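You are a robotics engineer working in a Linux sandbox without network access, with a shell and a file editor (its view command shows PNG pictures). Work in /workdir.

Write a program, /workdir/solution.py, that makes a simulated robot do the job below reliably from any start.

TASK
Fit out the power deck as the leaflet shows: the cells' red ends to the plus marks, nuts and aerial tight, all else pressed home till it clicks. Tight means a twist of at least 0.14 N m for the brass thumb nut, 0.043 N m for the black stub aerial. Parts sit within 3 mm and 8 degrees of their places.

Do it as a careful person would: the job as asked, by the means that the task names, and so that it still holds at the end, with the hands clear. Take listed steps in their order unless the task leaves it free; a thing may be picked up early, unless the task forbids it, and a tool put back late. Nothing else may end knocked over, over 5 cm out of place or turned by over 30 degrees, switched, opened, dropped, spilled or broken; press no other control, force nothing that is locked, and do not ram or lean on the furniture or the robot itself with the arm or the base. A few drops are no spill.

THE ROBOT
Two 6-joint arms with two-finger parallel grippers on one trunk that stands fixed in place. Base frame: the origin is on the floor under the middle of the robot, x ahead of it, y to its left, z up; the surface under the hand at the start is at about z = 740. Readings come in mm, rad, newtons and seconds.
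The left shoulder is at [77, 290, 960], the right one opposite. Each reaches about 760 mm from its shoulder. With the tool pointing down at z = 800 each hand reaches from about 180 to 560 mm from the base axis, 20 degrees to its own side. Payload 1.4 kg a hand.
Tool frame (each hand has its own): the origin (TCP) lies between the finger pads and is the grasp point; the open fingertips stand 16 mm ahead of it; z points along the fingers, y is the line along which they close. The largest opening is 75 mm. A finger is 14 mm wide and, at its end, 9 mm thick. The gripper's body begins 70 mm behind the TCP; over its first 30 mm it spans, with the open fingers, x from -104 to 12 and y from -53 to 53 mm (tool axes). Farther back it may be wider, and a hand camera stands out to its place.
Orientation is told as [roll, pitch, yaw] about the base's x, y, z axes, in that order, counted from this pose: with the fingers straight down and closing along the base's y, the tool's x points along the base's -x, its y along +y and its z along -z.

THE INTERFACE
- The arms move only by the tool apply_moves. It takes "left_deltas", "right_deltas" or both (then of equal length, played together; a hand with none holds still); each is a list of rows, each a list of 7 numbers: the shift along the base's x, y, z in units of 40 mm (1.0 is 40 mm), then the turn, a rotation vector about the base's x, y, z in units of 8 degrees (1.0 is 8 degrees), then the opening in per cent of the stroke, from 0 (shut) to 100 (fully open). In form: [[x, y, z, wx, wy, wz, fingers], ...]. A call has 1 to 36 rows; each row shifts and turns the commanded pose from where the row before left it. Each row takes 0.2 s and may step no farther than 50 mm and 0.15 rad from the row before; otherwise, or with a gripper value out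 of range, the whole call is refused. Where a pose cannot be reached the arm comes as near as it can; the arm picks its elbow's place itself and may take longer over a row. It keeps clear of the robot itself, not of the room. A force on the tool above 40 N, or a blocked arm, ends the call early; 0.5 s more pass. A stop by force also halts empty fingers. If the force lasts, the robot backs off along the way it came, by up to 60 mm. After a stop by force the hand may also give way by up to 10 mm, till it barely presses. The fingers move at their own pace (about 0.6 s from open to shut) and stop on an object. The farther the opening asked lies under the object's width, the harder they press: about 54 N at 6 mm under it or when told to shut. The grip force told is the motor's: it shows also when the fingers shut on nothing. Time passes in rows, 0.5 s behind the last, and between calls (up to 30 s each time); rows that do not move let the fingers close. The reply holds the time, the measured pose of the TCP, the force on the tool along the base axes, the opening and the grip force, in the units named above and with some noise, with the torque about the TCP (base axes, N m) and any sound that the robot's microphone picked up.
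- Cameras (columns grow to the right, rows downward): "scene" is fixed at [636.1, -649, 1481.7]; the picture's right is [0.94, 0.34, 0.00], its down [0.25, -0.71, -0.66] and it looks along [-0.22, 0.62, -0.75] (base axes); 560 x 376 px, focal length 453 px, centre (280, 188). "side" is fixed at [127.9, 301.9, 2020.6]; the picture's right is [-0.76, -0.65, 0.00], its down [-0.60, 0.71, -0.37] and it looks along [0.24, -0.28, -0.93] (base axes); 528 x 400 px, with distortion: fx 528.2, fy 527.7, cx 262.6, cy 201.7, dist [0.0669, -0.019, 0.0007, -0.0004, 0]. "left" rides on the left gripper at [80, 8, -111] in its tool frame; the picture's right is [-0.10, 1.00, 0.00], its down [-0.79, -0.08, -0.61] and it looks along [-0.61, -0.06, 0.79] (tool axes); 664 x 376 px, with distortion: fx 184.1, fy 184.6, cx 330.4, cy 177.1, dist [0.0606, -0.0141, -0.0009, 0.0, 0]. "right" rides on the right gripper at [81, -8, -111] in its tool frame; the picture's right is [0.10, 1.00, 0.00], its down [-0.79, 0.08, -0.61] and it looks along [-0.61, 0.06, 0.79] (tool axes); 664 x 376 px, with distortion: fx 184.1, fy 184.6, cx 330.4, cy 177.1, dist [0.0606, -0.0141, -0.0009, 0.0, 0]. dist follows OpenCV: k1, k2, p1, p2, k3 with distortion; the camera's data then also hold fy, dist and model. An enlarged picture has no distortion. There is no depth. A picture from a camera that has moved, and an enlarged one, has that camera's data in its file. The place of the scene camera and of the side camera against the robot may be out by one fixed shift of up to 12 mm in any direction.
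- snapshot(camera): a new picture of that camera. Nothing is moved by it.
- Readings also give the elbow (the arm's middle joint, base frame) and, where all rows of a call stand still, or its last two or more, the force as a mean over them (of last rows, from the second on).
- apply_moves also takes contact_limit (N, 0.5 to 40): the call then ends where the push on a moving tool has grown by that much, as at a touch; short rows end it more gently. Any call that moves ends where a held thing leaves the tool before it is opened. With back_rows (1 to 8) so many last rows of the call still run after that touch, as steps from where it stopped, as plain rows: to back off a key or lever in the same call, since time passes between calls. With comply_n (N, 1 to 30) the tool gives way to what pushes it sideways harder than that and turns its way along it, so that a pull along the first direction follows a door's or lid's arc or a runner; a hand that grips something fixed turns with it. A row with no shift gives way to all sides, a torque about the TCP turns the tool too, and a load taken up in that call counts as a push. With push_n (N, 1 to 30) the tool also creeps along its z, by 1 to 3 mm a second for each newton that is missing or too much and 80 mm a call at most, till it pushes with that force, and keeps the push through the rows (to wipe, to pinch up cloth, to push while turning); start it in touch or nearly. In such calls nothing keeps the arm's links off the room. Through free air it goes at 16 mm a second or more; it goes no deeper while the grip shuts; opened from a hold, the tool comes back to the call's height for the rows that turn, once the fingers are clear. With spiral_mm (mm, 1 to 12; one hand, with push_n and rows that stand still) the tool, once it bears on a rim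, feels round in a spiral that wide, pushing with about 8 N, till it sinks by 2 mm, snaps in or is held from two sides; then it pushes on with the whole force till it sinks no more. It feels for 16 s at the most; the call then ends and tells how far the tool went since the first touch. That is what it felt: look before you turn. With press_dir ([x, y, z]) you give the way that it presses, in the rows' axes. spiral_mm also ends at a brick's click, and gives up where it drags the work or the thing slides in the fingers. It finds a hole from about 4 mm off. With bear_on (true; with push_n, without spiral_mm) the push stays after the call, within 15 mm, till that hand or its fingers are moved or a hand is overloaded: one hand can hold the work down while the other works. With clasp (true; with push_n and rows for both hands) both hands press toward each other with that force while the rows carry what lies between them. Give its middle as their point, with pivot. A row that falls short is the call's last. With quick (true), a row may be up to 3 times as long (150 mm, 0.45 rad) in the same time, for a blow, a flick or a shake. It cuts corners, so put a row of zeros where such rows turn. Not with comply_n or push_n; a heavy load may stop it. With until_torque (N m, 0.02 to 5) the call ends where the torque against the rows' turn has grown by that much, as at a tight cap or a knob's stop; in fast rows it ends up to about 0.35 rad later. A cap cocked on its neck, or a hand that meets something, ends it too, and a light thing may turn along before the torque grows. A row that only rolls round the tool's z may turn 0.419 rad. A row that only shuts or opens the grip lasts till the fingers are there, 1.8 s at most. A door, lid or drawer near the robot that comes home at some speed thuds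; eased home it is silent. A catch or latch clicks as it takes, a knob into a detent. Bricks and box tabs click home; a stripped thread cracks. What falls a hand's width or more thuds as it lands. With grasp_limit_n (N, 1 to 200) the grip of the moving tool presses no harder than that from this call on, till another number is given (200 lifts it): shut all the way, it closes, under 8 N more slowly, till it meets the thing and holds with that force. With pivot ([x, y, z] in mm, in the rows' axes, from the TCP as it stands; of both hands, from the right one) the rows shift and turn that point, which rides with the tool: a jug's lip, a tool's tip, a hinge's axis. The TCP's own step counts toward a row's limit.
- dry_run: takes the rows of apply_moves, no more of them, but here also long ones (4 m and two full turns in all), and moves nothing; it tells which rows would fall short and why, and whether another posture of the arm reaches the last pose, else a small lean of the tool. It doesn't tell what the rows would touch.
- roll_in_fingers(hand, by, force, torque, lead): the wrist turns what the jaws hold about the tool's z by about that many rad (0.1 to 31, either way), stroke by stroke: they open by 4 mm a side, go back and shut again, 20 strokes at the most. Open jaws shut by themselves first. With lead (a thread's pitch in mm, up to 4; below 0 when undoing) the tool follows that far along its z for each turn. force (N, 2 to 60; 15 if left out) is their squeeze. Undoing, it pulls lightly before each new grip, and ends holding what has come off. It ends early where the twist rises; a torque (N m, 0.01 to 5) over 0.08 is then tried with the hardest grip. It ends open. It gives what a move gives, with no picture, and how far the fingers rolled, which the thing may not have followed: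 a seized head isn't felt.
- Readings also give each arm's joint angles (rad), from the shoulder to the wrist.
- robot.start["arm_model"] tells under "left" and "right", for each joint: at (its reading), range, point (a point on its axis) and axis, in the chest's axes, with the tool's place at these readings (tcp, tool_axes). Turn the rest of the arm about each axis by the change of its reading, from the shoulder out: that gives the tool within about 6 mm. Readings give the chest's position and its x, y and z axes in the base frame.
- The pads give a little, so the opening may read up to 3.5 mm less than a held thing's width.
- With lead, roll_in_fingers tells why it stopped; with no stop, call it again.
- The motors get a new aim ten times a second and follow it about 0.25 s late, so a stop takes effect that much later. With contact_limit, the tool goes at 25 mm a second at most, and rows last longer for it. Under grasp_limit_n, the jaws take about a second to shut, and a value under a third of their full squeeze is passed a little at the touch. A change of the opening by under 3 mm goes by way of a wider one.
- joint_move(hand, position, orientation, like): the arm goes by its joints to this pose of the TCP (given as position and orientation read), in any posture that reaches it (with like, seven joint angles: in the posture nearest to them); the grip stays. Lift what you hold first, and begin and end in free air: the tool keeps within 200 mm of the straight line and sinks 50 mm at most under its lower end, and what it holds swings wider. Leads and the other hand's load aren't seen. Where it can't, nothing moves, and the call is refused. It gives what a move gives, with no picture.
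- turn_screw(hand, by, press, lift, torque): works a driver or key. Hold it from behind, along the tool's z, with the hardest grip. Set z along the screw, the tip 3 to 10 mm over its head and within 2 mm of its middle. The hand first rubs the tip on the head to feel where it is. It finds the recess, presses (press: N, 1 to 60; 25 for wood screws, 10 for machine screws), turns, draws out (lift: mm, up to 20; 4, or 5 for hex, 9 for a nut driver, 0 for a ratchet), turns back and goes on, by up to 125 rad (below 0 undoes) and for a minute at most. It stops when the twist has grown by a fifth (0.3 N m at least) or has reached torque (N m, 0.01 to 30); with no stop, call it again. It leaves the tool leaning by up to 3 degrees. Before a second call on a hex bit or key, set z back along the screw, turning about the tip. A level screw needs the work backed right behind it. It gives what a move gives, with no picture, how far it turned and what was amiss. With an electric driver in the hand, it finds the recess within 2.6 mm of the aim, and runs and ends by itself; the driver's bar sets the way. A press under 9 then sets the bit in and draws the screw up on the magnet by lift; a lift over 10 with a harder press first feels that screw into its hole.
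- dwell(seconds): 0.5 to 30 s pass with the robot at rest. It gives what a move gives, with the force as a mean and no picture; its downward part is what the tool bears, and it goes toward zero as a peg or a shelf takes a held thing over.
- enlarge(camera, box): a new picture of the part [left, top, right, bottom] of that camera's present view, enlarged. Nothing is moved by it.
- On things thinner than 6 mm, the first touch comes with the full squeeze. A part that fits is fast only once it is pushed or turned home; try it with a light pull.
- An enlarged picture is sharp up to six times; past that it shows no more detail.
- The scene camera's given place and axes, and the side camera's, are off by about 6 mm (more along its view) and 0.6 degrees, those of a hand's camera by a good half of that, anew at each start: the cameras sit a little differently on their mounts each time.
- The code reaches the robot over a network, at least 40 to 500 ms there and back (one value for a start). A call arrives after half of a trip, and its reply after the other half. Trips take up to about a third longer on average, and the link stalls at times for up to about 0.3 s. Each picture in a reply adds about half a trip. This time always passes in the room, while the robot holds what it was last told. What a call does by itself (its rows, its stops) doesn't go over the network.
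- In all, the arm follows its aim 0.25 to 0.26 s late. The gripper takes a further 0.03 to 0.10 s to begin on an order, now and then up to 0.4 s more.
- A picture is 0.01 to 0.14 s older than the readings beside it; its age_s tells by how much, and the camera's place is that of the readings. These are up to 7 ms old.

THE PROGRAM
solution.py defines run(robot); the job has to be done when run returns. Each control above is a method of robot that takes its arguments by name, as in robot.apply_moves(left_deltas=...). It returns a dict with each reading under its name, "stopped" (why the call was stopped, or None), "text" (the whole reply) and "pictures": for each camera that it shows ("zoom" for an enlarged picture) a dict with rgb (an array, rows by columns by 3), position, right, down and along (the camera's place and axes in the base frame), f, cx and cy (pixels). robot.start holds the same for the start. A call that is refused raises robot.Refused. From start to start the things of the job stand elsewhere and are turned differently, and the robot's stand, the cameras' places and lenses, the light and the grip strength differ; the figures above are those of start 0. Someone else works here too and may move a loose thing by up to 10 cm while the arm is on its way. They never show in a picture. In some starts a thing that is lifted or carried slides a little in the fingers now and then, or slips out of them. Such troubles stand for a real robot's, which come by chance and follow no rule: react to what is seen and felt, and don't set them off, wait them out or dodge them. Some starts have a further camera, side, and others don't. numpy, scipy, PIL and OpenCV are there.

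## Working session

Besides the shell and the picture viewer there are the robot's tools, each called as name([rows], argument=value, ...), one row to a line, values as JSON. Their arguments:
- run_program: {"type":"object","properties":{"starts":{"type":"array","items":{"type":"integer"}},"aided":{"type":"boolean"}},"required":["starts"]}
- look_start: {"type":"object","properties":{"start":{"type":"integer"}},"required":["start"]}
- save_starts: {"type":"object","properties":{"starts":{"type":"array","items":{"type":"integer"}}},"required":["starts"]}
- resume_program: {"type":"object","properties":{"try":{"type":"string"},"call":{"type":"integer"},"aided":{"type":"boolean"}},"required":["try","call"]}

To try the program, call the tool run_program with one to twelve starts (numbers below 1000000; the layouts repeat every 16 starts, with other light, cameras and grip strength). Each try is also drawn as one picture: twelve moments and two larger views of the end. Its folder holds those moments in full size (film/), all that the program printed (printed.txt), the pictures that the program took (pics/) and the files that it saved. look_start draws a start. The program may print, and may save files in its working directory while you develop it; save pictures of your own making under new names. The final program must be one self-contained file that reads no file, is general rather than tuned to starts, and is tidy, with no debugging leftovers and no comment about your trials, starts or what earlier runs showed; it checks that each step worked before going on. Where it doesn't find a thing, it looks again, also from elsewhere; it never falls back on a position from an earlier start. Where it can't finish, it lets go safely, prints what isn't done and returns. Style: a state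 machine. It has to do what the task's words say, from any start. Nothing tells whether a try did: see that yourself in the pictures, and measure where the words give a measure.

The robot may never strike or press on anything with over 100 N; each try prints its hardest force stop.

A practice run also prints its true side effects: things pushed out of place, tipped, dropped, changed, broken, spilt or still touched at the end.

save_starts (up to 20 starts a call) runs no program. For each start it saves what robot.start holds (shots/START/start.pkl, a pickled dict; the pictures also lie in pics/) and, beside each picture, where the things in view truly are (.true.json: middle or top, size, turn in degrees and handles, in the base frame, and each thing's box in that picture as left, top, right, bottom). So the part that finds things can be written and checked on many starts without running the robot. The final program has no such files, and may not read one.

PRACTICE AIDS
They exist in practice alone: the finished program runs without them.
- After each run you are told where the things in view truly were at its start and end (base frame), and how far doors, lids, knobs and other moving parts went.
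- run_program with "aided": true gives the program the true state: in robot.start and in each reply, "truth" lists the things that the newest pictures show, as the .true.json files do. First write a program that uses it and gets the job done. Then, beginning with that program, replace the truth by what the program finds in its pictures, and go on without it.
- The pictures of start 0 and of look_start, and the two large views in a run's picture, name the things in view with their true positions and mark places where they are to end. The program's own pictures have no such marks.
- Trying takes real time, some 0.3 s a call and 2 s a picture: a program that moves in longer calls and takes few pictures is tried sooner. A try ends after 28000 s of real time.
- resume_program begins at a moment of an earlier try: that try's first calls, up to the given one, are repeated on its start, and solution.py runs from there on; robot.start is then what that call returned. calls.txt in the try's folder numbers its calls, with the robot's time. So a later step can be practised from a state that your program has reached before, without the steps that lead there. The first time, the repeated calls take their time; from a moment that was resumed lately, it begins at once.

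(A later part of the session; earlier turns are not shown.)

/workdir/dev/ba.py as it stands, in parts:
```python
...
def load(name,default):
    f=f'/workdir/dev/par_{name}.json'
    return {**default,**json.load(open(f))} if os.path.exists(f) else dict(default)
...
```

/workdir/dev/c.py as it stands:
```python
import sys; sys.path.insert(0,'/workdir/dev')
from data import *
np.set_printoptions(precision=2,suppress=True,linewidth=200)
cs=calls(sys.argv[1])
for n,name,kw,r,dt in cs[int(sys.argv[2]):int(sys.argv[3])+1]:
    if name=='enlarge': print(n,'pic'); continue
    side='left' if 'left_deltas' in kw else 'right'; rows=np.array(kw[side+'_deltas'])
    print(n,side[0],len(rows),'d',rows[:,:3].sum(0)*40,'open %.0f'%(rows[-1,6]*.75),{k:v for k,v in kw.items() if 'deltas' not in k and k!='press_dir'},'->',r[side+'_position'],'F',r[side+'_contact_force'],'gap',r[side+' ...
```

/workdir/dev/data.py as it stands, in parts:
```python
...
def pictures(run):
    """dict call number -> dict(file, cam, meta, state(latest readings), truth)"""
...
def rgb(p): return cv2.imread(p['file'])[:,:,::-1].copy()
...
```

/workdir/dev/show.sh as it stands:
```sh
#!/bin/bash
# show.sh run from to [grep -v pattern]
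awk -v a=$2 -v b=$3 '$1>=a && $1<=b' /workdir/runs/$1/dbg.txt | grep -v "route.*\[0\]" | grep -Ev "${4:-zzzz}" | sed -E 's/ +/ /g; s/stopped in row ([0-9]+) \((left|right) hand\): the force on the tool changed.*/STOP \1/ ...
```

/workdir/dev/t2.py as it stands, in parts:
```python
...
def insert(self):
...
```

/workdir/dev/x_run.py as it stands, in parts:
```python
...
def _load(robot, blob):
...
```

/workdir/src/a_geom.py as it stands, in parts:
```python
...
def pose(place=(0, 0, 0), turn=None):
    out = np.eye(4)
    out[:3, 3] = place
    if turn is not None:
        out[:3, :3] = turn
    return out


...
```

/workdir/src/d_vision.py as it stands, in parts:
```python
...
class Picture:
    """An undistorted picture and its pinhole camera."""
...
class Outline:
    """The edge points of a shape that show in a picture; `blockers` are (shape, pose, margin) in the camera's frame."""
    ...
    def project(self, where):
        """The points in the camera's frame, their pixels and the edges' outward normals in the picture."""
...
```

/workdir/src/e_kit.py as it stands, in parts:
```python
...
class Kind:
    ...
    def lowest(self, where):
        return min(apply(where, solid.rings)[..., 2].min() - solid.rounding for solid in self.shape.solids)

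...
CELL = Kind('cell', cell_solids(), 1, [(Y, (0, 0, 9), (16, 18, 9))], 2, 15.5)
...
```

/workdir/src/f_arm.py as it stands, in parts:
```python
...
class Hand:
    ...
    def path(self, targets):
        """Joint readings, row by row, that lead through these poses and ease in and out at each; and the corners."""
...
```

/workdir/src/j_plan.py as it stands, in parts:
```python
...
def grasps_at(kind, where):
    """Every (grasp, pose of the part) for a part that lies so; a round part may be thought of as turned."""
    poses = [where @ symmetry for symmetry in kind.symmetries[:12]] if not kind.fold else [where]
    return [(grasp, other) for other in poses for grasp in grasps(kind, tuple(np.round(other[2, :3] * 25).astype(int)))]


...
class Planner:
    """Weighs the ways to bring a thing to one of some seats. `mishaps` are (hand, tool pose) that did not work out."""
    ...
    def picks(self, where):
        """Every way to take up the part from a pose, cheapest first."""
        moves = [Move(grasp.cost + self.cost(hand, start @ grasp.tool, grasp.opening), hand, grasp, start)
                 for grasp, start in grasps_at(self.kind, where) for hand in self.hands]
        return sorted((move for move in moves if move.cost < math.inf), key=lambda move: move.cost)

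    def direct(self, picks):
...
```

```bash
cd /workdir
cat dev/v.py | head -40; cat > dev/st.py <<'E'
import sys,glob,pickle; sys.path.insert(0,'/workdir/dev')
from data import *
for f in sorted(glob.glob('/workdir/src/[a-z]_*.py')): exec(compile(open(f).read(),f,'exec'))
exec(open('/workdir/dev/log.py').read()); exec(open('/workdir/dev/x_run.py').read())
def log(*a):
    if VERBOSE and not (isinstance(a[0],str) and a[0]=='sight'): print(*a)
VERBOSE=True
def states(run):
    out=[]
    with open(f'/workdir/runs/{run}/states.pkl','rb') as f:
        while True:
            try: out.append(pickle.load(f))
            except EOFError: break
    return out
def job_at(run,call,name=None):
    s=[s for s in states(run) if s[0]<=call and name in (None,s[1])][-1]; print('state',s[:3])
    return _load(None,s[3])[0]
def picture_at(run,n,balance=1.0,P={}):
    if run not in P: P[run]=pictures(run)
    m=dict(P[run][n]['meta']); m['rgb']=rgb(P[run][n]); return Picture(m,balance)
def overlay(p,items,name='/workdir/pics/m.png',scale=1.5):
    im=cv2.resize(p.rgb.clip(0,255).astype(np.uint8),None,fx=scale,fy=scale,interpolation=cv2.INTER_CUBIC)
    for k,(shape,where) in enumerate(items):
        o=Outline(p,shape,where)
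        if len(o):
            for x,y in (o.project(where)[1]+.5)*scale: cv2.circle(im,(int(x),int(y)),0,[(255,0,255),(0,255,0),(255,255,0)][k%3],1)
    if name: cv2.imwrite(name,im[:,:,::-1])
    return im
E
cat > /tmp/a.py <<'E'
exec(open('/workdir/dev/st.py').read())
job=job_at('017_start17',400,'plan'); b=job.bench
for t in b.things: print(t.kind.name,round(t.quality,2),t.middle,t.kind.lowest(t.pose)-740,t.pose[2,:3])
P=Planner(b,job.hands,job.thing,job.seats,[]); picks=P.picks(job.thing.pose); print(job.thing.middle,len(picks),len(grasps_at(CELL,job.thing.pose)))
print(P.direct(picks).cost)
E
python3 /tmp/a.py
```

```text
import os; os.environ["OPENBLAS_NUM_THREADS"]="1"
import sys,glob
sys.path.insert(0,'/workdir/dev')
from data import *
for f in sorted(glob.glob('/workdir/src/[a-z]_*.py')): exec(compile(open(f).read(),f,'exec'))
np.set_printoptions(precision=2,suppress=True,linewidth=200)
def pic(p):
    m=dict(p['meta']); m['rgb']=rgb(p); return Picture(m)
def overlay(picture,items,scale=2,blockers=(),crop=None):
    im=cv2.resize(picture.rgb.astype(np.uint8),None,fx=scale,fy=scale,interpolation=cv2.INTER_CUBIC)
    allp=[]
    for k,(shape,where) in enumerate(items):
        o=Outline(picture,shape,where,blockers,most=5000,border=0)
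        if not len(o): continue
        _,px,_=o.project(where); allp.append(px)
        for (x,y),ol in zip((px+0.5)*scale-0.5,o.is_outline):
            cv2.circle(im,(int(x*16),int(y*16)),14,[(255,0,255),(0,255,0),(255,255,0)][k%3] if ol else (0,255,255),-1,cv2.LINE_AA,4)
    if crop and allp:
        c=((allp[0].min(0)+allp[0].max(0))/2*scale).astype(int); h=int(crop*scale/2)
        x=int(np.clip(c[0]-h,0,max(0,im.shape[1]-2*h))); y=int(np.clip(c[1]-h,0,max(0,im.shape[0]-2*h))); im=im[y:y+2*h,x:x+2*h]
    return im
def rectify(picture,where,z,x0,x1,y0,y1,s=5,grid=10):
    xs=np.arange(x0,x1,1/s); ys=np.arange(y1,y0,-1/s); X,Y=np.meshgrid(xs,ys)
    px=picture.pixels(apply(where,np.stack([X,Y,np.full_like(X,z)],-1)))
    im=cv2.remap(picture.rgb,px.astype(np.float32),None,cv2.INTER_CUBIC).clip(0,255).astype(np.uint8)
    if grid:
        for x in range(int(np.ceil(x0/grid)*grid),int(x1),grid):
            for y in range(int(np.ceil(y0/grid)*grid),int(y1),grid): cv2.circle(im,(int((x-x0)*s),int((y1-y)*s)),1,(255,0,255),-1)
            if x%20==0: cv2.putText(im,str(x),(int((x-x0)*s)-8,im.shape[0]-3),0,0.35,(255,255,0),1)
        for y in range(int(np.ceil(y0/20)*20),int(y1),20): cv2.putText(im,str(y),(0,int((y1-y)*s)+4),0,0.35,(255,255,0),1)
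    return im
def dbg(run):
    out=[]
    for l in open(f'/workdir/runs/{run}/dbg.txt'):
        if l[0].isdigit(): out.append((int(l.split()[0]),l.split()[1],l))
    return out
state (349, 'plan', 'cell')
stand 0.57 [524.08  31.77 754.76] 6.620830194942073 [-0.01  0.04  1.  ]
relay 0.93 [271.69  30.17 750.95] -1.2433617930634 [-0.01 -0.01  1.  ]
red fuse 0.92 [262.6  -60.58 740.08] -3.09076363951624 [-1.    0.05  0.  ]
driver 0.74 [294.33 -97.5  743.22] -7.453388373303369 [0.17 0.   0.99]
driver 0.74 [ 343.28 -168.39  749.35] -0.7787938966100683 [0.02 0.01 1.  ]
receiver 0.81 [266.4  139.19 749.86] -0.695899496884067 [0. 0. 1.]
aerial 0.9 [ 586.83 -122.88  768.49] -2.6941304915919773 [0. 0. 1.]
clamp 0.91 [ 456.5  -209.72  745.71] -0.28749450302314017 [ 0.   -0.01  1.  ]
charger 0.59 [ 509.51 -266.71  747.24] -0.7020996851000518 [0.02 0.   1.  ]
arming link 0.93 [572.73 -75.96 757.15] 0.12863744756043616 [-0.06 -0.02  1.  ]
cell 0.93 [556.21  47.14 751.22] 2.141309887480702 [0. 0. 1.]
blue fuse 0.89 [ 545.15 -214.97  742.35] -0.5669636682122245 [-1.   -0.02  0.  ]
cell 0.59 [486.9  -92.03 746.77] -4.856882444881194 [ 0.08 -0.03  1.  ]
receiver 0.33 [534.51  79.31 754.15] 2.544088365379139 [0.   0.12 0.99]
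[556.21  47.14 751.22] 0 332
inf
```

```bash
cd /workdir; ls; ls src dev; wc -l src/*.py dev/*.py
```

```text
__pycache__
dev
mont.py
pics
runs
shots
solution.py
src
start0
t1.py
dev:
ba.py
base.py
c.py
data.py
det.py
e1.py
e2.py
e3.py
e4.py
e5.py
e6.py
e7.py
e8.py
ed.py
fit_fingers.py
fit_parts.py
fit_tips.py
kin_data.pkl
kin_err.py
kin_fit.py
kin_test.py
lag.py
lag2.py
layouts.json
log.py
m_deck.py
m_parts.py
mk.sh
mos.py
par_aerial.json
par_board.json
par_cell.json
par_charger.json
par_clamp.json
par_deck.json
par_driver.json
par_finger.json
par_fuse.json
par_link.json
par_nut.json
par_receiver.json
par_relay.json
plan.py
sheet.py
show.sh
st.py
stiff.py
t.py
t1.py
t2.py
v.py
views_aerial.pkl
views_board.pkl
views_cell.pkl
views_charger.pkl
views_clamp.pkl
views_deck.pkl
views_deck2.pkl
views_driver.pkl
views_fuse.pkl
views_link.pkl
views_nut.pkl
views_receiver.pkl
views_relay.pkl
wrap.py
x_run.py

src:
a_geom.py
b_kin.py
c_shapes.py
d_vision.py
e_kit.py
f_arm.py
g_find.py
h_bench.py
i_move.py
j_plan.py
k_job.py
   113 src/a_geom.py
    79 src/b_kin.py
   148 src/c_shapes.py
   314 src/d_vision.py
   196 src/e_kit.py
   280 src/f_arm.py
   138 src/g_find.py
    93 src/h_bench.py
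    82 src/i_move.py
   186 src/j_plan.py
   260 src/k_job.py
    82 dev/ba.py
    19 dev/base.py
     8 dev/c.py
    36 dev/data.py
    22 dev/det.py
    34 dev/e1.py
    84 dev/e2.py
    14 dev/e3.py
    19 dev/e4.py
    61 dev/e5.py
    36 dev/e6.py
    74 dev/e7.py
    13 dev/e8.py
     4 dev/ed.py
    48 dev/fit_fingers.py
    45 dev/fit_parts.py
    41 dev/fit_tips.py
    25 dev/kin_err.py
    50 dev/kin_fit.py
    19 dev/kin_test.py
    13 dev/lag.py
    19 dev/lag2.py
    31 dev/log.py
    20 dev/m_deck.py
    49 dev/m_parts.py
    18 dev/mos.py
    32 dev/plan.py
    12 dev/sheet.py
    28 dev/st.py
    21 dev/stiff.py
    10 dev/t.py
    29 dev/t1.py
    76 dev/t2.py
    36 dev/v.py
     6 dev/wrap.py
    41 dev/x_run.py
  3064 total
```

```bash
cd /workdir; cat src/a_geom.py src/b_kin.py src/c_shapes.py
```

```text
import functools
import itertools
import math

import cv2
import numpy as np
from scipy import ndimage, optimize
from scipy.spatial.transform import Rotation

# ---------------------------------------------------------------------------
# Geometry: poses are 4 x 4 matrices, lengths are in mm, angles in rad
# ---------------------------------------------------------------------------

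TABLE_Z = 740.0
DEG = math.pi / 180
TOOL_DOWN = np.diag([-1.0, 1.0, -1.0])


def rot(vector):
    return cv2.Rodrigues(np.asarray(vector, float).reshape(3, 1))[0]


def rotvec(matrix):
    return Rotation.from_matrix(matrix[:3, :3]).as_rotvec()


def rot_x(a):
    return rot([a, 0, 0])


def rot_y(a):
    return rot([0, a, 0])


def rot_z(a):
    return rot([0, 0, a])


def pose(place=(0, 0, 0), turn=None):
    out = np.eye(4)
    out[:3, 3] = place
    if turn is not None:
        out[:3, :3] = turn
    return out


def inv(p):
    return pose(-p[:3, :3].T @ p[:3, 3], p[:3, :3].T)


def apply(p, points):
    return np.asarray(points, float) @ p[:3, :3].T + p[:3, 3]


def shifted(p, by):
    out = p.copy()
    out[:3, 3] += by
    return out


def twist(x):
    """The pose of a shift x[:3] and a rotation vector x[3:6]."""
    return pose(x[:3], rot(x[3:6]))


def untwist(p):
    return np.r_[p[:3, 3], rotvec(p)]


def difference(a, b):
    """Shift and rotation vector, in base axes, that lead from pose a to pose b."""
    return np.r_[b[:3, 3] - a[:3, 3], rotvec(b[:3, :3] @ a[:3, :3].T)]


def apart(a, b):
    """How far two poses are from each other, a turn counting as at 100 mm from its axis."""
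    return norm(difference(a, b) * [1, 1, 1, 100, 100, 100])


def moved(p, by):
    return pose(p[:3, 3] + by[:3], rot(by[3:6]) @ p[:3, :3])


def motion_at(lever):
    """The matrix that carries a small shift and turn over to a point `lever` away."""
    out = np.eye(6)
    out[:3, 3:] = np.cross(np.eye(3), lever).T
    return out


def yaw_of(p):
    return math.atan2(p[1, 0], p[0, 0])


def level(p, z):
    """The upright pose at height z that is nearest to p."""
    return pose([*p[:2, 3], z], rot_z(yaw_of(p)))


def wrap(a):
    return (a + math.pi) % (2 * math.pi) - math.pi


def norm(v):
    return float(np.linalg.norm(v))


def unit(v):
    return np.asarray(v, float) / norm(v)


def tool_pose(position, orientation):
    return pose(position, Rotation.from_euler('xyz', orientation).as_matrix() @ TOOL_DOWN)


# ---------------------------------------------------------------------------
# Arm kinematics
# ---------------------------------------------------------------------------

JOINTS = [0, 1, 3, 4, 5, 6]
UPRIGHT = np.array([0, 0, 90, 90, 90, 0]) * DEG


class Kinematics:
    """Forward and inverse kinematics of one arm, from the robot's own arm model."""

    def __init__(self, start, side):
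        model = start['arm_model'][side]
        chest = pose(start['chest position'])
        at = np.array(model['at'])[JOINTS]
        self.limits = np.array(model['range'])[JOINTS]
        self.points, self.axes = [], []
        link = chest
        for point, axis, turn in zip(np.array(model['point'])[JOINTS], np.array(model['axis'])[JOINTS], UPRIGHT - at):
            self.points.append(apply(link, point))
            self.axes.append(np.round(link[:3, :3] @ unit(axis)))
            link = link @ self.about(point, unit(axis), turn)
        self.points, self.axes = np.array(self.points), np.array(self.axes)
        self.tcp = pose(apply(link, model['tcp']), TOOL_DOWN)
        self.foot = np.r_[self.points[0, :2], 0.0]
        wrist = np.r_[self.points[5, :2], self.points[4, 2]]
        self.wrist_in_tool = apply(inv(self.tcp), wrist)
        self.wrist_drop = self.points[3, 2] - wrist[2]

    @staticmethod
    def about(point, axis, angle):
        turn = rot(axis * angle)
        return pose(point - turn @ point, turn)

    def frames(self, q):
        """The tool's pose, and each joint's point and axis, at joint angles q."""
        link, points, axes = np.eye(4), [], []
        for point, axis, turn in zip(self.points, self.axes, q - UPRIGHT):
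            points.append(apply(link, point))
            axes.append(link[:3, :3] @ axis)
            link = link @ self.about(point, axis, turn)
        return link @ self.tcp, np.array(points), np.array(axes)

    def forward(self, q):
        return self.frames(q)[0]

    def inverse(self, tool):
        """Joint angles for a tool pose, or None where the wrist is too far out."""
        wrist = apply(tool, self.wrist_in_tool) - self.foot
        azimuth = math.atan2(wrist[1], wrist[0])
        turn = rot_z(-azimuth) @ tool[:3, :3] @ TOOL_DOWN
        pitch = math.atan2(turn[0, 2], turn[2, 2])
        lean = -math.asin(np.clip(turn[1, 2], -1, 1))
        roll = math.atan2(turn[1, 0], turn[1, 1])
        shoulder, elbow, knuckle = ((p - self.foot)[[0, 2]] for p in self.points[1:4])
        reach = np.array([norm(wrist[:2]) + self.wrist_drop * math.sin(pitch),
                          wrist[2] + self.wrist_drop * math.cos(pitch)]) - shoulder
        upper, fore = elbow - shoulder, knuckle - elbow
        a, b, c = norm(upper), norm(fore), norm(reach)
        if not abs(a - b) + 20 < c < a + b - 0.5:
            return None
        rise = math.atan2(reach[1], reach[0])
        q2 = math.atan2(upper[1], upper[0]) - rise - math.acos((a * a + c * c - b * b) / (2 * a * c))
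        q23 = math.atan2(fore[1], fore[0]) - rise + math.acos((b * b + c * c - a * a) / (2 * b * c))
        return UPRIGHT + [azimuth * self.axes[0, 2], q2, q23 - q2, pitch - q23,
                          lean * self.axes[4, 0], roll * self.axes[5, 2]]

    def margin(self, q):
        """How far the nearest joint is from its end; the elbow must also stay bent."""
        room = np.minimum(q - self.limits[:, 0], self.limits[:, 1] - q)
        return float(min(room.min(), q[2] - 0.36))

    def length(self, start, end):
        """How many rows at full pace the way by the joints takes."""
        poses = [self.forward(start + (end - start) * share) for share in np.linspace(0, 1, 7)]
        steps = np.array([difference(a, b) for a, b in zip(poses, poses[1:])])
        return 6 * max(np.linalg.norm(steps[:, :3], axis=1).max() / 42, np.linalg.norm(steps[:, 3:], axis=1).max() / 0.13)


# ---------------------------------------------------------------------------
# Shapes: things are made of convex solids whose edges may be rounded
# ---------------------------------------------------------------------------

PALETTE = np.array([(215, 212, 200), (230, 230, 235), (180, 185, 195), (88, 95, 110), (55, 58, 68), (36, 37, 42),
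                    (200, 165, 65), (205, 165, 30), (190, 50, 55), (215, 115, 45), (30, 115, 75), (55, 150, 165),
                    (45, 85, 195), (110, 50, 150), (160, 125, 85)])
(CREAM, WHITE, STEEL, GREY, SLATE, BLACK,
 BRASS, YELLOW, RED, ORANGE, GREEN, TEAL,
 BLUE, PURPLE, WOOD) = range(len(PALETTE))


class Solid:
    """The hull of two rings of corners, grown all round by `rounding`."""

    def __init__(self, lower, upper, colour, rounding=0.0, smooth=False, trust=1.0, crease=0.4):
        self.rings = np.array([lower, upper], float)
        if self.normals()[-1] @ (self.rings[1].mean(0) - self.rings[0].mean(0)) < 0:
            self.rings = self.rings[:, ::-1]
        self.colour, self.rounding, self.smooth = colour, rounding, smooth
        self.trust, self.crease = trust, crease

    def placed(self, where):
        return Solid(*apply(where, self.rings), self.colour, self.rounding, self.smooth, self.trust, self.crease)

    def normals(self):
        """Outward normals of the sides, then of the lower and the upper end."""
        lower, upper = self.rings
        ahead, above = np.roll(lower, -1, 0), np.roll(upper, -1, 0)
        sides = np.cross(above - lower, upper - ahead)
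        ends = [np.cross(ring - ring[0], np.roll(ring, -1, 0) - ring[0]).sum(0) for ring in self.rings]
        normals = np.vstack([sides, -ends[0], ends[1]])
        return normals / np.linalg.norm(normals, axis=1, keepdims=True)

    def faces(self):
        lower, upper = self.rings
        return [*np.stack([lower, np.roll(lower, -1, 0), np.roll(upper, -1, 0), upper], 1), lower, upper]


def box(x, y, width, depth, z0, z1, colour, rounding=0.0, **look):
    corners = np.array([[-1, -1], [1, -1], [1, 1], [-1, 1]]) * [width / 2 - rounding, depth / 2 - rounding] + [x, y]
    return Solid(*(np.c_[corners, np.full(4, z)] for z in (z0 + rounding, z1 - rounding)), colour, rounding, **look)


def cylinder(x, y, diameter, z0, z1, colour, rounding=0.0, top=None, sides=24, **look):
    angles = np.arange(sides) * 2 * math.pi / sides
    circle = np.c_[np.cos(angles), np.sin(angles)] / math.cos(math.pi / sides) ** 0.6
    rings = [np.c_[circle * (d / 2 - rounding) + [x, y], np.full(sides, z)]
             for d, z in ((diameter, z0 + rounding), (top or diameter, z1 - rounding))]
    return Solid(*rings, colour, rounding, smooth=True, **look)


def socket(x, y, width, depth, z0, z1, colour, wall=2.5, lead=1.2, **look):
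    """Four walls round a hole, bevelled at its mouth."""
    section = [(0, z0), (0, z1), (wall - lead, z1), (wall, z1 - lead), (wall, z0)]
    mitres = [[(x + i * (width / 2 - inset), y + j * (depth / 2 - inset), z) for inset, z in section]
              for i, j in ((-1, -1), (1, -1), (1, 1), (-1, 1))]
    return [Solid(mitres[k - 1], mitres[k], colour, **look) for k in range(4)]


def patch(x, y, width, depth, z, colour, trust=1.0):
    """A flat mark on a level face."""
    return box(x, y, width, depth, z, z + 0.02, colour, trust=trust, crease=0)


def spot(x, y, diameter, z, colour, trust=1.0):
    """A round mark or hole on a level face."""
    return cylinder(x, y, diameter, z, z + 0.02, colour, trust=trust, crease=0)


class Shape:
    """Solids in one frame, with points along their edges to be matched against pictures."""

    def __init__(self, solids, spacing=1.2, counts=None):
        self.solids = solids
        self.corners = np.vstack([s.rings.reshape(-1, 3) for s in solids])
        self.colours = np.array([s.colour for s in solids])
        edges, planes, self.first_plane = [], [], []
        for index, solid in enumerate(solids):
            normals, (lower, upper) = solid.normals(), solid.rings
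            n, sides = len(lower), normals[:-2]
            for a, b, other, crease in ((lower, np.roll(lower, -1, 0), normals[[-2] * n], solid.crease),
                                        (upper, np.roll(upper, -1, 0), normals[[-1] * n], solid.crease),
                                        (lower, upper, np.roll(sides, 1, 0), 0 if solid.smooth else solid.crease)):
                edges.append(np.c_[a, b, sides, other, np.tile([solid.rounding, solid.trust, crease, index], (n, 1))])
            anchors = np.vstack([lower, lower[:1], upper[:1]])
            self.first_plane.append(sum(map(len, planes)))
            planes.append(np.c_[normals, (normals * anchors).sum(1) + 0.55 * solid.rounding - 0.06])
        edges, self.planes = np.vstack(edges), np.vstack(planes)
        lengths = np.linalg.norm(edges[:, 3:6] - edges[:, :3], axis=1)
        self.counts = np.diff(np.round(np.r_[0, np.cumsum(lengths)] / spacing)).astype(int) if counts is None else counts
        which = np.repeat(np.arange(len(edges)), self.counts)
        along = (np.arange(len(which)) - (np.cumsum(self.counts) - self.counts)[which] + 0.5) / self.counts[which]
        e = edges[which]
        self.points = e[:, :3] + (e[:, 3:6] - e[:, :3]) * along[:, None]
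        self.tangents = (e[:, 3:6] - e[:, :3]) / lengths[which, None]
        self.face_a, self.face_b = e[:, 6:9], e[:, 9:12]
        self.rounding, self.trust, self.crease = e[:, 12:15].T
        self.owner = e[:, 15].astype(int)

    def cloud(self):
        """Points all over the shape, for keeping clear of it."""
        size = np.ptp(self.corners, axis=0)
        top, _ = self.surface_from(self.corners.mean(0) + [0, 0, 2000], int(size[0] * size[1] / 14))
        return np.vstack([(self.points + self.rounding[:, None] * (self.face_a + self.face_b) / 2)[::2], top])

    def edges_from(self, eye):
        """Every edge point as it shows from `eye`, its outward direction and its weight (0 if it faces away)."""
        view = eye - self.points
        sees_a, sees_b = (self.face_a * view).sum(1) > 0, (self.face_b * view).sum(1) > 0
        middle = self.face_a + self.face_b
        middle /= np.linalg.norm(middle, axis=1, keepdims=True)
        outward = np.cross(self.tangents, view)
        outward /= np.linalg.norm(outward, axis=1, keepdims=True) * np.where((outward * middle).sum(1) < 0, -1, 1)[:, None]
        outline = sees_a != sees_b
        points = self.points + self.rounding[:, None] * np.where(outline[:, None], outward, middle)
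        return points, outward, self.trust * np.where(outline, 1.0, self.crease * sees_a), outline

    def crossings(self, origins, directions, grow=0.0):
        """Where rays enter and leave each solid, in lengths of their direction vectors."""
        normals = self.planes[:, :3].T.astype(np.float32)
        room = (self.planes[:, 3] + grow).astype(np.float32) - origins.astype(np.float32) @ normals
        speed = directions.astype(np.float32) @ normals
        speed[speed == 0] = 1e-9
        when = room / speed
        return (np.maximum.reduceat(np.where(speed < 0, when, -np.inf), self.first_plane, axis=1),
                np.minimum.reduceat(np.where(speed > 0, when, np.inf), self.first_plane, axis=1))

    def surface_from(self, eye, count):
        """Points scattered over what shows from `eye`, and the solids that they lie on."""
        low, high = self.corners.min(0), self.corners.max(0)
        rays = low + (high - low) * (np.arange(3 * count)[:, None] * [0.8191725, 0.6710436, 0.5497005] % 1) - eye
        enter, leave = self.crossings(eye[None], rays, 0.08)
        enter = np.where(enter < leave, enter, np.inf)
        hit = np.resize(np.flatnonzero(np.isfinite(enter.min(1))), count)
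        return eye + rays[hit] * enter[hit].min(1, keepdims=True), enter[hit].argmin(1)

    def hides(self, points, eye, grow=0.0):
        enter, leave = self.crossings(points, eye - points, grow)
        return ((enter < leave) & (leave > 0.001) & (enter < 1)).any(1)

    def distance(self, points):
        """About how far each point lies outside the shape; negative inside."""
        outside = points.astype(np.float32) @ self.planes[:, :3].T.astype(np.float32) - self.planes[:, 3].astype(np.float32)
        return np.maximum.reduceat(outside, self.first_plane, axis=1).min(1)
```

```bash
cd /workdir; cat src/d_vision.py
```

```text
# ---------------------------------------------------------------------------
# Vision: fitting shapes to the edges in a picture
# ---------------------------------------------------------------------------

class Picture:
    """An undistorted picture and its pinhole camera."""

    def __init__(self, data, balance=1.0):
        self.rgb = np.ascontiguousarray(data['rgb'] * balance, np.float32)
        self.f, self.centre = float(data['f']), np.array([data['cx'], data['cy']], float) - 0.5
        axes = Rotation.from_matrix(np.array([data['right'], data['down'], data['along']]).T).as_matrix()
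        self.told = pose(data['position'], axes)
        self.size = np.array(self.rgb.shape[1::-1])
        self.soft = cv2.GaussianBlur(self.rgb, (0, 0), 0.7)

    def pixels(self, points):
        """Where points given in the camera's frame show."""
        return points[..., :2] / np.maximum(points[..., 2:], 1.0) * self.f + self.centre

    def rays(self, pixels):
        pixels = np.asarray(pixels, float)
        return np.concatenate([(pixels - self.centre) / self.f, np.ones(pixels.shape[:-1] + (1,))], -1)

    def contains(self, pixels, border=0):
        return ((pixels >= border) & (pixels <= self.size - 1 - border)).all(-1)

    def covered(self, things):
        """A mask of the pixels that these (shape, pose, margin) cover."""
        mask = np.zeros(self.size[::-1], np.uint8)
        for shape, where, margin in things:
            for solid in shape.solids:
                seen = apply(where, solid.rings.reshape(-1, 3))
                if seen[:, 2].max() > 20:
                    hull = cv2.convexHull(np.clip(np.round(self.pixels(seen)), -2e4, 2e4).astype(np.int32))
                    cv2.fillConvexPoly(mask, hull, 1)
                    cv2.polylines(mask, [hull], True, 1, max(1, round(2 * (margin + solid.rounding) * self.f / seen[:, 2].max())))
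        return mask > 0

    def sample(self, pixels):
        grid = np.ascontiguousarray(pixels, np.float32)
        return cv2.remap(self.soft, grid, None, cv2.INTER_LINEAR, borderMode=cv2.BORDER_REPLICATE)


class Outline:
    """The edge points of a shape that show in a picture; `blockers` are (shape, pose, margin) in the camera's frame."""

    def __init__(self, picture, shape, where, blockers=(), most=900, border=3):
        eye = inv(where)[:3, 3]
        points, outward, weight, is_outline = shape.edges_from(eye)
        seen = apply(where, points)
        end_on = np.abs((shape.tangents * (points - eye)).sum(1)) > 0.97 * np.linalg.norm(points - eye, axis=1)
        index = np.flatnonzero((weight > 0) & ~end_on & (seen[:, 2] > 20) & picture.contains(picture.pixels(seen), border))
        if len(index) > 2 * most:
            index = index[np.linspace(0, len(index) - 1, 2 * most).astype(int)]
        index = index[~shape.hides(points[index], eye)]
        for other, place, margin in blockers:
            into = inv(place)
            index = index[~other.hides(apply(into, seen[index]), into[:3, 3], margin)]
        self.picture, self.index = picture, index
        self.points, self.outward, self.tangents = points[index], outward[index], shape.tangents[index]
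        self.weight, self.is_outline = weight[index], is_outline[index]

    def __len__(self):
        return len(self.index)

    def project(self, where):
        """The points in the camera's frame, their pixels and the edges' outward normals in the picture."""
        seen = apply(where, self.points)
        pixels = self.picture.pixels(seen)
        along = self.picture.pixels(seen + 0.1 * self.tangents @ where[:3, :3].T) - pixels
        normals = np.c_[along[:, 1], -along[:, 0]] / np.linalg.norm(along, axis=1, keepdims=True)
        across = self.picture.pixels(seen + 0.1 * self.outward @ where[:3, :3].T) - pixels
        return seen, pixels, normals * np.where((normals * across).sum(1) < 0, -1, 1)[:, None]


def edge_candidates(picture, pixels, normals, reach, keep=3):
    """The strongest colour steps across each edge point: their offsets in pixels and their strengths."""
    steps = np.arange(-reach - 2, reach + 3)
    line = pixels[:, None] + steps[:, None] * normals[:, None]
    along = np.c_[-normals[:, 1], normals[:, 0]][:, None]
    profile = sum(picture.sample(line + k * along) for k in (-2, 0, 2)) / 3
    slope = np.linalg.norm(profile[:, 2:] - profile[:, :-2], axis=2) / 2
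    before, here, after = slope[:, :-2], slope[:, 1:-1], slope[:, 2:]
    peaks = np.where((here >= before) & (here > after), here, 0)
    best = np.argsort(-peaks, axis=1)[:, :keep]
    before, here, after, strength = (np.take_along_axis(a, best, 1) for a in (before, here, after, peaks))
    return best - reach + np.clip((after - before) / np.maximum(2 * (2 * here - before - after), 1e-6), -0.5, 0.5), strength


def edge_jacobian(picture, seen, normals, pivot):
    """How the edge points move along their normals as the shape shifts and turns about `pivot`."""
    depth = seen[:, 2:]
    shift = picture.f / depth * np.c_[normals, -(normals * seen[:, :2]).sum(1, keepdims=True) / depth]
    return np.c_[shift, np.cross(seen - pivot, shift)]


def spread(axes, shift, turn):
    """Information matrix of a pose known to within `shift` mm and `turn` degrees along the given axes."""
    both = np.kron(np.eye(2), axes[:3, :3])
    return both @ np.diag(1 / np.r_[np.ones(3) * shift, np.ones(3) * turn * DEG] ** 2) @ both.T


class Fit:
    """A shape's pose in the camera's frame, drawn from `guess` to the picture's edges and held by a prior."""

    def __init__(self, picture, shape, guess, prior, information, blockers=(), reaches=(8, 4, 3), most=900):
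        self.pose, self.score, self.count, self.evidence = guess, 0.0, 0, np.zeros((6, 6))
        for reach in reaches:
            self.outline = outline = Outline(picture, shape, self.pose, blockers, most)
            if len(outline) < 12:
                return
            _, pixels, normals = outline.project(self.pose)
            offsets, strength = edge_candidates(picture, pixels, normals, reach)
            targets = (pixels * normals).sum(1, keepdims=True) + offsets
            sure = strength ** 2 / (strength ** 2 + 5.0 ** 2)
            sure *= np.sqrt(strength / np.maximum(strength.max(1, keepdims=True), 1e-6))
            for width in np.geomspace(reach * 0.6, max(0.9, reach * 0.2), 5):
                seen = apply(self.pose, outline.points)
                errors = targets - (picture.pixels(seen) * normals).sum(1, keepdims=True)
                belief = sure / (1 + (errors / width) ** 2) ** 2
                pick = belief.argmax(1)[:, None]
                error, belief = np.take_along_axis(errors, pick, 1)[:, 0], np.take_along_axis(belief, pick, 1)[:, 0]
                jacobian = edge_jacobian(picture, seen, normals, self.pose[:3, 3])
                noise = 0.6 ** 2 + (0.22 * picture.f / seen[:, 2]) ** 2
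                weights = belief * outline.weight / noise
                # Glare and blur make a whole outline swell or shrink, which must not be taken for nearness.
                swell = weights * outline.is_outline
                weighted = jacobian.T * weights - np.outer(swell @ jacobian, swell) / (swell.sum() + 5 / noise.mean())
                self.evidence = weighted @ jacobian
                pull = weighted @ error + information @ difference(self.pose, prior)
                self.pose = moved(self.pose, np.linalg.solve(self.evidence + information, pull))
        self.error, self.belief, self.count = error, belief, len(outline)
        matched = (np.abs(errors) < 1.5) & (strength > 3.0)
        self.score = float(np.average(matched.any(1), weights=outline.weight))

    def doubt(self, shift, turn):
        """The covariance of what the picture alone says, with so much added for errors common to all its edges."""
        lever = motion_at(-self.pose[:3, :3] @ self.outline.points.mean(0))
        common = lever @ np.linalg.inv(spread(np.eye(4), shift, turn)) @ lever.T
        return np.linalg.inv(self.evidence + spread(np.eye(4), 100, 60)) + common


def colour_bins(rgb):
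    return np.clip(rgb, 0, 255).astype(int) // 8 @ [1024, 32, 1]


def colour_density(rgb, blur):
    counts = np.bincount(colour_bins(rgb).ravel(), minlength=32 ** 3).reshape(32, 32, 32)
    return ndimage.gaussian_filter(counts / counts.sum(), blur).ravel().astype(np.float32)


def appearances(colour, metal):
    """How likely a surface is to show in each colour, given shade, glare and the camera's cast."""
    chance, n = np.random.default_rng(0), 40000
    shade = np.exp(chance.normal(-0.2, 0.65, (n, 1)) if metal else chance.normal(0, 0.42, (n, 1)))
    sheen = chance.exponential(np.where(chance.random((n, 1)) < (0.5 if metal else 0.2), 50, 4))
    return colour_density((np.array(colour) * shade + sheen) * chance.normal(1, 0.07, (n, 3)), 0.8)


APPEARANCES = np.array([appearances(colour, k in (BRASS, STEEL)) for k, colour in enumerate(PALETTE)])


class Cues:
    """Maps of a shrunken picture: where it shows an edge of each direction, and each colour of the kit."""

    DIRECTIONS = 12

    def __init__(self, picture, shrink, reach, blockers=()):
        self.picture, self.shrink, self.reach = picture, shrink, reach
        small = cv2.resize(picture.rgb, None, fx=1 / shrink, fy=1 / shrink, interpolation=cv2.INTER_AREA)
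        free = cv2.resize(picture.covered(blockers).astype(np.uint8), small.shape[1::-1]) == 0
        self.common = colour_density(small[free], 1.0) * 0.5 + 1e-5
        colours = self.likeness(np.arange(len(PALETTE))[:, None, None], small)
        small = cv2.GaussianBlur(small, (0, 0), 0.7)
        gx, gy = (cv2.Sobel(small, cv2.CV_32F, *order, scale=1 / 8) for order in ((1, 0), (0, 1)))
        xx, xy, yy = (gx * gx).sum(2), (gx * gy).sum(2), (gy * gy).sum(2)
        edges = []
        for angle in np.arange(self.DIRECTIONS) * math.pi / self.DIRECTIONS:
            c, s = math.cos(angle), math.sin(angle)
            across = np.maximum(c * c * xx + 2 * c * s * xy + s * s * yy, 0)
            edges.append((across / (xx + yy + 1e-3)) ** 4 * np.sqrt(across / (across + 12.0 ** 2)))
        maps = np.where(free, np.concatenate([edges, colours]), np.float32(0.12))
        maps = np.pad(maps, [(0, 0), *[(2 * reach + 1,) * 2] * 2], constant_values=0.12)
        self.windows = np.lib.stride_tricks.sliding_window_view(maps, (2 * reach + 1,) * 2, axis=(1, 2))

    def likeness(self, colours, rgb):
        """How much more these pixels look like the given colours of the kit than like the picture at large."""
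        likely = APPEARANCES[colours, colour_bins(rgb)]
        return likely / (likely + self.common[colour_bins(rgb)])

    def gather(self, pixels, channels):
        spots = np.round((pixels + 0.5) / self.shrink - 0.5).astype(int) + self.reach + 1
        spots = np.clip(spots, 0, np.array(self.windows.shape[2:0:-1]) - 1)
        return self.windows[channels, spots[..., 1], spots[..., 0]]

    def edge_match(self, pixels, normals):
        """For each shift within reach, the mean response at these edge points."""
        ways = np.round(np.arctan2(normals[..., 1], normals[..., 0]) / math.pi * self.DIRECTIONS).astype(int)
        return self.gather(pixels, ways % self.DIRECTIONS).mean(-3)

    def colour_match(self, pixels, colours):
        return self.gather(pixels, self.DIRECTIONS + colours).mean(-3)


def by_weight(weights, count):
    """Indices spread evenly over the weights."""
    return np.searchsorted(np.cumsum(weights), (np.arange(count) + 0.5) / count * weights.sum())


def swung(picture, where, shift):
    """The pose turned about the camera so that the picture's middle shifts by so many pixels."""
    a, b = unit(picture.rays(picture.size / 2)), unit(picture.rays(picture.size / 2 + shift))
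    return pose(turn=rot(np.cross(a, b))) @ where


def search(picture, shape, guesses, radius, blockers=(), keep=3, shrink=2):
    """The best matches of a shape's edges within `radius` pixels of the guessed poses, best first."""
    cues, found = Cues(picture, shrink, int(radius / shrink)), []
    for guess in guesses:
        outline = Outline(picture, shape, guess, blockers, most=200)
        if len(outline) < 12:
            continue
        _, pixels, normals = outline.project(guess)
        chosen = by_weight(outline.weight, 150)
        scores = cues.edge_match(pixels[chosen], normals[chosen])
        for _ in range(2):
            _, score, _, at = cv2.minMaxLoc(scores)
            found.append((score, swung(picture, guess, (np.array(at) - cues.reach) * shrink)))
            cv2.circle(scores, at, 4, 0, -1)
    found.sort(key=lambda item: -item[0])
    return [where for _, where in found[:keep]]


def locate(picture, shape, guess, covariance, blockers=()):
    """Fit a shape whose pose in the camera's frame is known to within a covariance, searching first if need be."""
    outline, starts, reaches = Outline(picture, shape, guess, blockers, most=200), [guess], (8, 5, 3)
    if len(outline) >= 12:
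        seen, _, normals = outline.project(guess)
        jacobian = edge_jacobian(picture, seen, normals, guess[:3, 3])
        doubt = math.sqrt(np.percentile((jacobian @ covariance * jacobian).sum(1), 80))
        if doubt > 3:
            middle, count = outline.points.mean(0), 40 if doubt > 9 else 12
            for change in np.random.default_rng(0).multivariate_normal(np.zeros(6), 1.7 * covariance, count):
                other = moved(guess, change)
                starts.append(swung(picture, other, picture.pixels(apply(guess, middle)) - picture.pixels(apply(other, middle))))
            starts = search(picture, shape, starts, min(3.5 * doubt, 150), blockers, keep=4, shrink=3 if doubt > 9 else 2)
            reaches = (14, 9, 6, 4, 3)
    information = np.linalg.inv(covariance)
    return max((Fit(picture, shape, start, guess, information, blockers, reaches) for start in starts or [guess]),
               key=lambda fit: fit.score)


def white_balance(picture, shape, where):
    """Gains that take the camera's colour cast off the cream parts of a shape."""
    surface, solids = shape.surface_from(inv(where)[:3, 3], 400)
    pixels = picture.pixels(apply(where, surface))
    rgb = picture.sample(pixels[None])[0][picture.contains(pixels) & (shape.colours[solids] == CREAM)]
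    rgb = rgb[(rgb.max(1) < 245) & (rgb.min(1) > 110)]
    if len(rgb) < 15:
        return np.ones(3)
    gains = np.median(PALETTE[CREAM] / rgb * rgb.mean(1, keepdims=True), axis=0)
    return gains / gains.mean()


class Posture:
    """One way in which a shape can rest on the table, with templates to find it by."""

    def __init__(self, shape, rest, turns):
        self.shape, self.rest, self.turns, self.templates = shape, rest, np.asarray(turns), {}
        self.height = apply(rest, shape.corners)[:, 2].max()

    def seen_from(self, elevation):
        """Edge points, their tangents, surface points and their colours at each turn, for an eye toward +x."""
        if elevation not in self.templates:
            shape, rows, views = self.shape, [], {}
            for turn in self.turns:
                near = round(turn / 0.26)
                if near not in views:
                    eye = apply(inv(self.rest) @ pose(turn=rot_z(-0.26 * near) @ rot_y(-elevation)), [350, 0, 0])
                    points, _, weight, _ = shape.edges_from(eye)
                    edge = by_weight(weight, 250)
                    edge = edge[~shape.hides(points[edge], eye)]
                    edge = edge[by_weight(np.ones(len(edge)), 56)]
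                    surface, solids = shape.surface_from(eye, 40)
                    views[near] = points[edge], points[edge] + 0.1 * shape.tangents[edge], surface, shape.colours[solids]
                where = pose(turn=rot_z(turn)) @ self.rest
                rows.append([*(apply(where, points) for points in views[near][:3]), views[near][3]])
            self.templates[elevation] = [np.array(column) for column in zip(*rows)]
        return self.templates[elevation]

    def match(self, cues, camera, pixel):
        """The best score and pose of this posture round a pixel."""
        picture = cues.picture
        place = ground(picture, camera, pixel, TABLE_Z + self.height / 2) - [0, 0, self.height / 2]
        eye = unit(camera[:3, 3] - place)
        facing = rot_z(math.atan2(eye[1], eye[0]))
        *points, colours = self.seen_from(round(math.asin(eye[2]) / 0.17) * 0.17)
        edge, ahead, surface = (picture.pixels(apply(inv(camera) @ pose(place, facing), p)) for p in points)
        scores = cues.colour_match(surface, colours)
        if scores.max() < 0.3:
            return 0.0, None
        scores *= cues.edge_match(edge, (ahead - edge)[..., ::-1] * [1, -1])
        turn, row, column = np.unravel_index(scores.argmax(), scores.shape)
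        pixel = pixel + (np.array([column, row]) - cues.reach) * cues.shrink
        place = ground(picture, camera, pixel, TABLE_Z + self.height / 2) - [0, 0, self.height / 2]
        return float(scores.max()), pose(place, facing @ rot_z(self.turns[turn])) @ self.rest


def ground(picture, camera, pixels, z=TABLE_Z):
    """Where the rays through pixels come down to a height."""
    rays = picture.rays(pixels) @ camera[:3, :3].T
    return camera[:3, 3] + rays * (z - camera[2, 3]) / np.minimum(rays[..., 2:], -1e-3)
```

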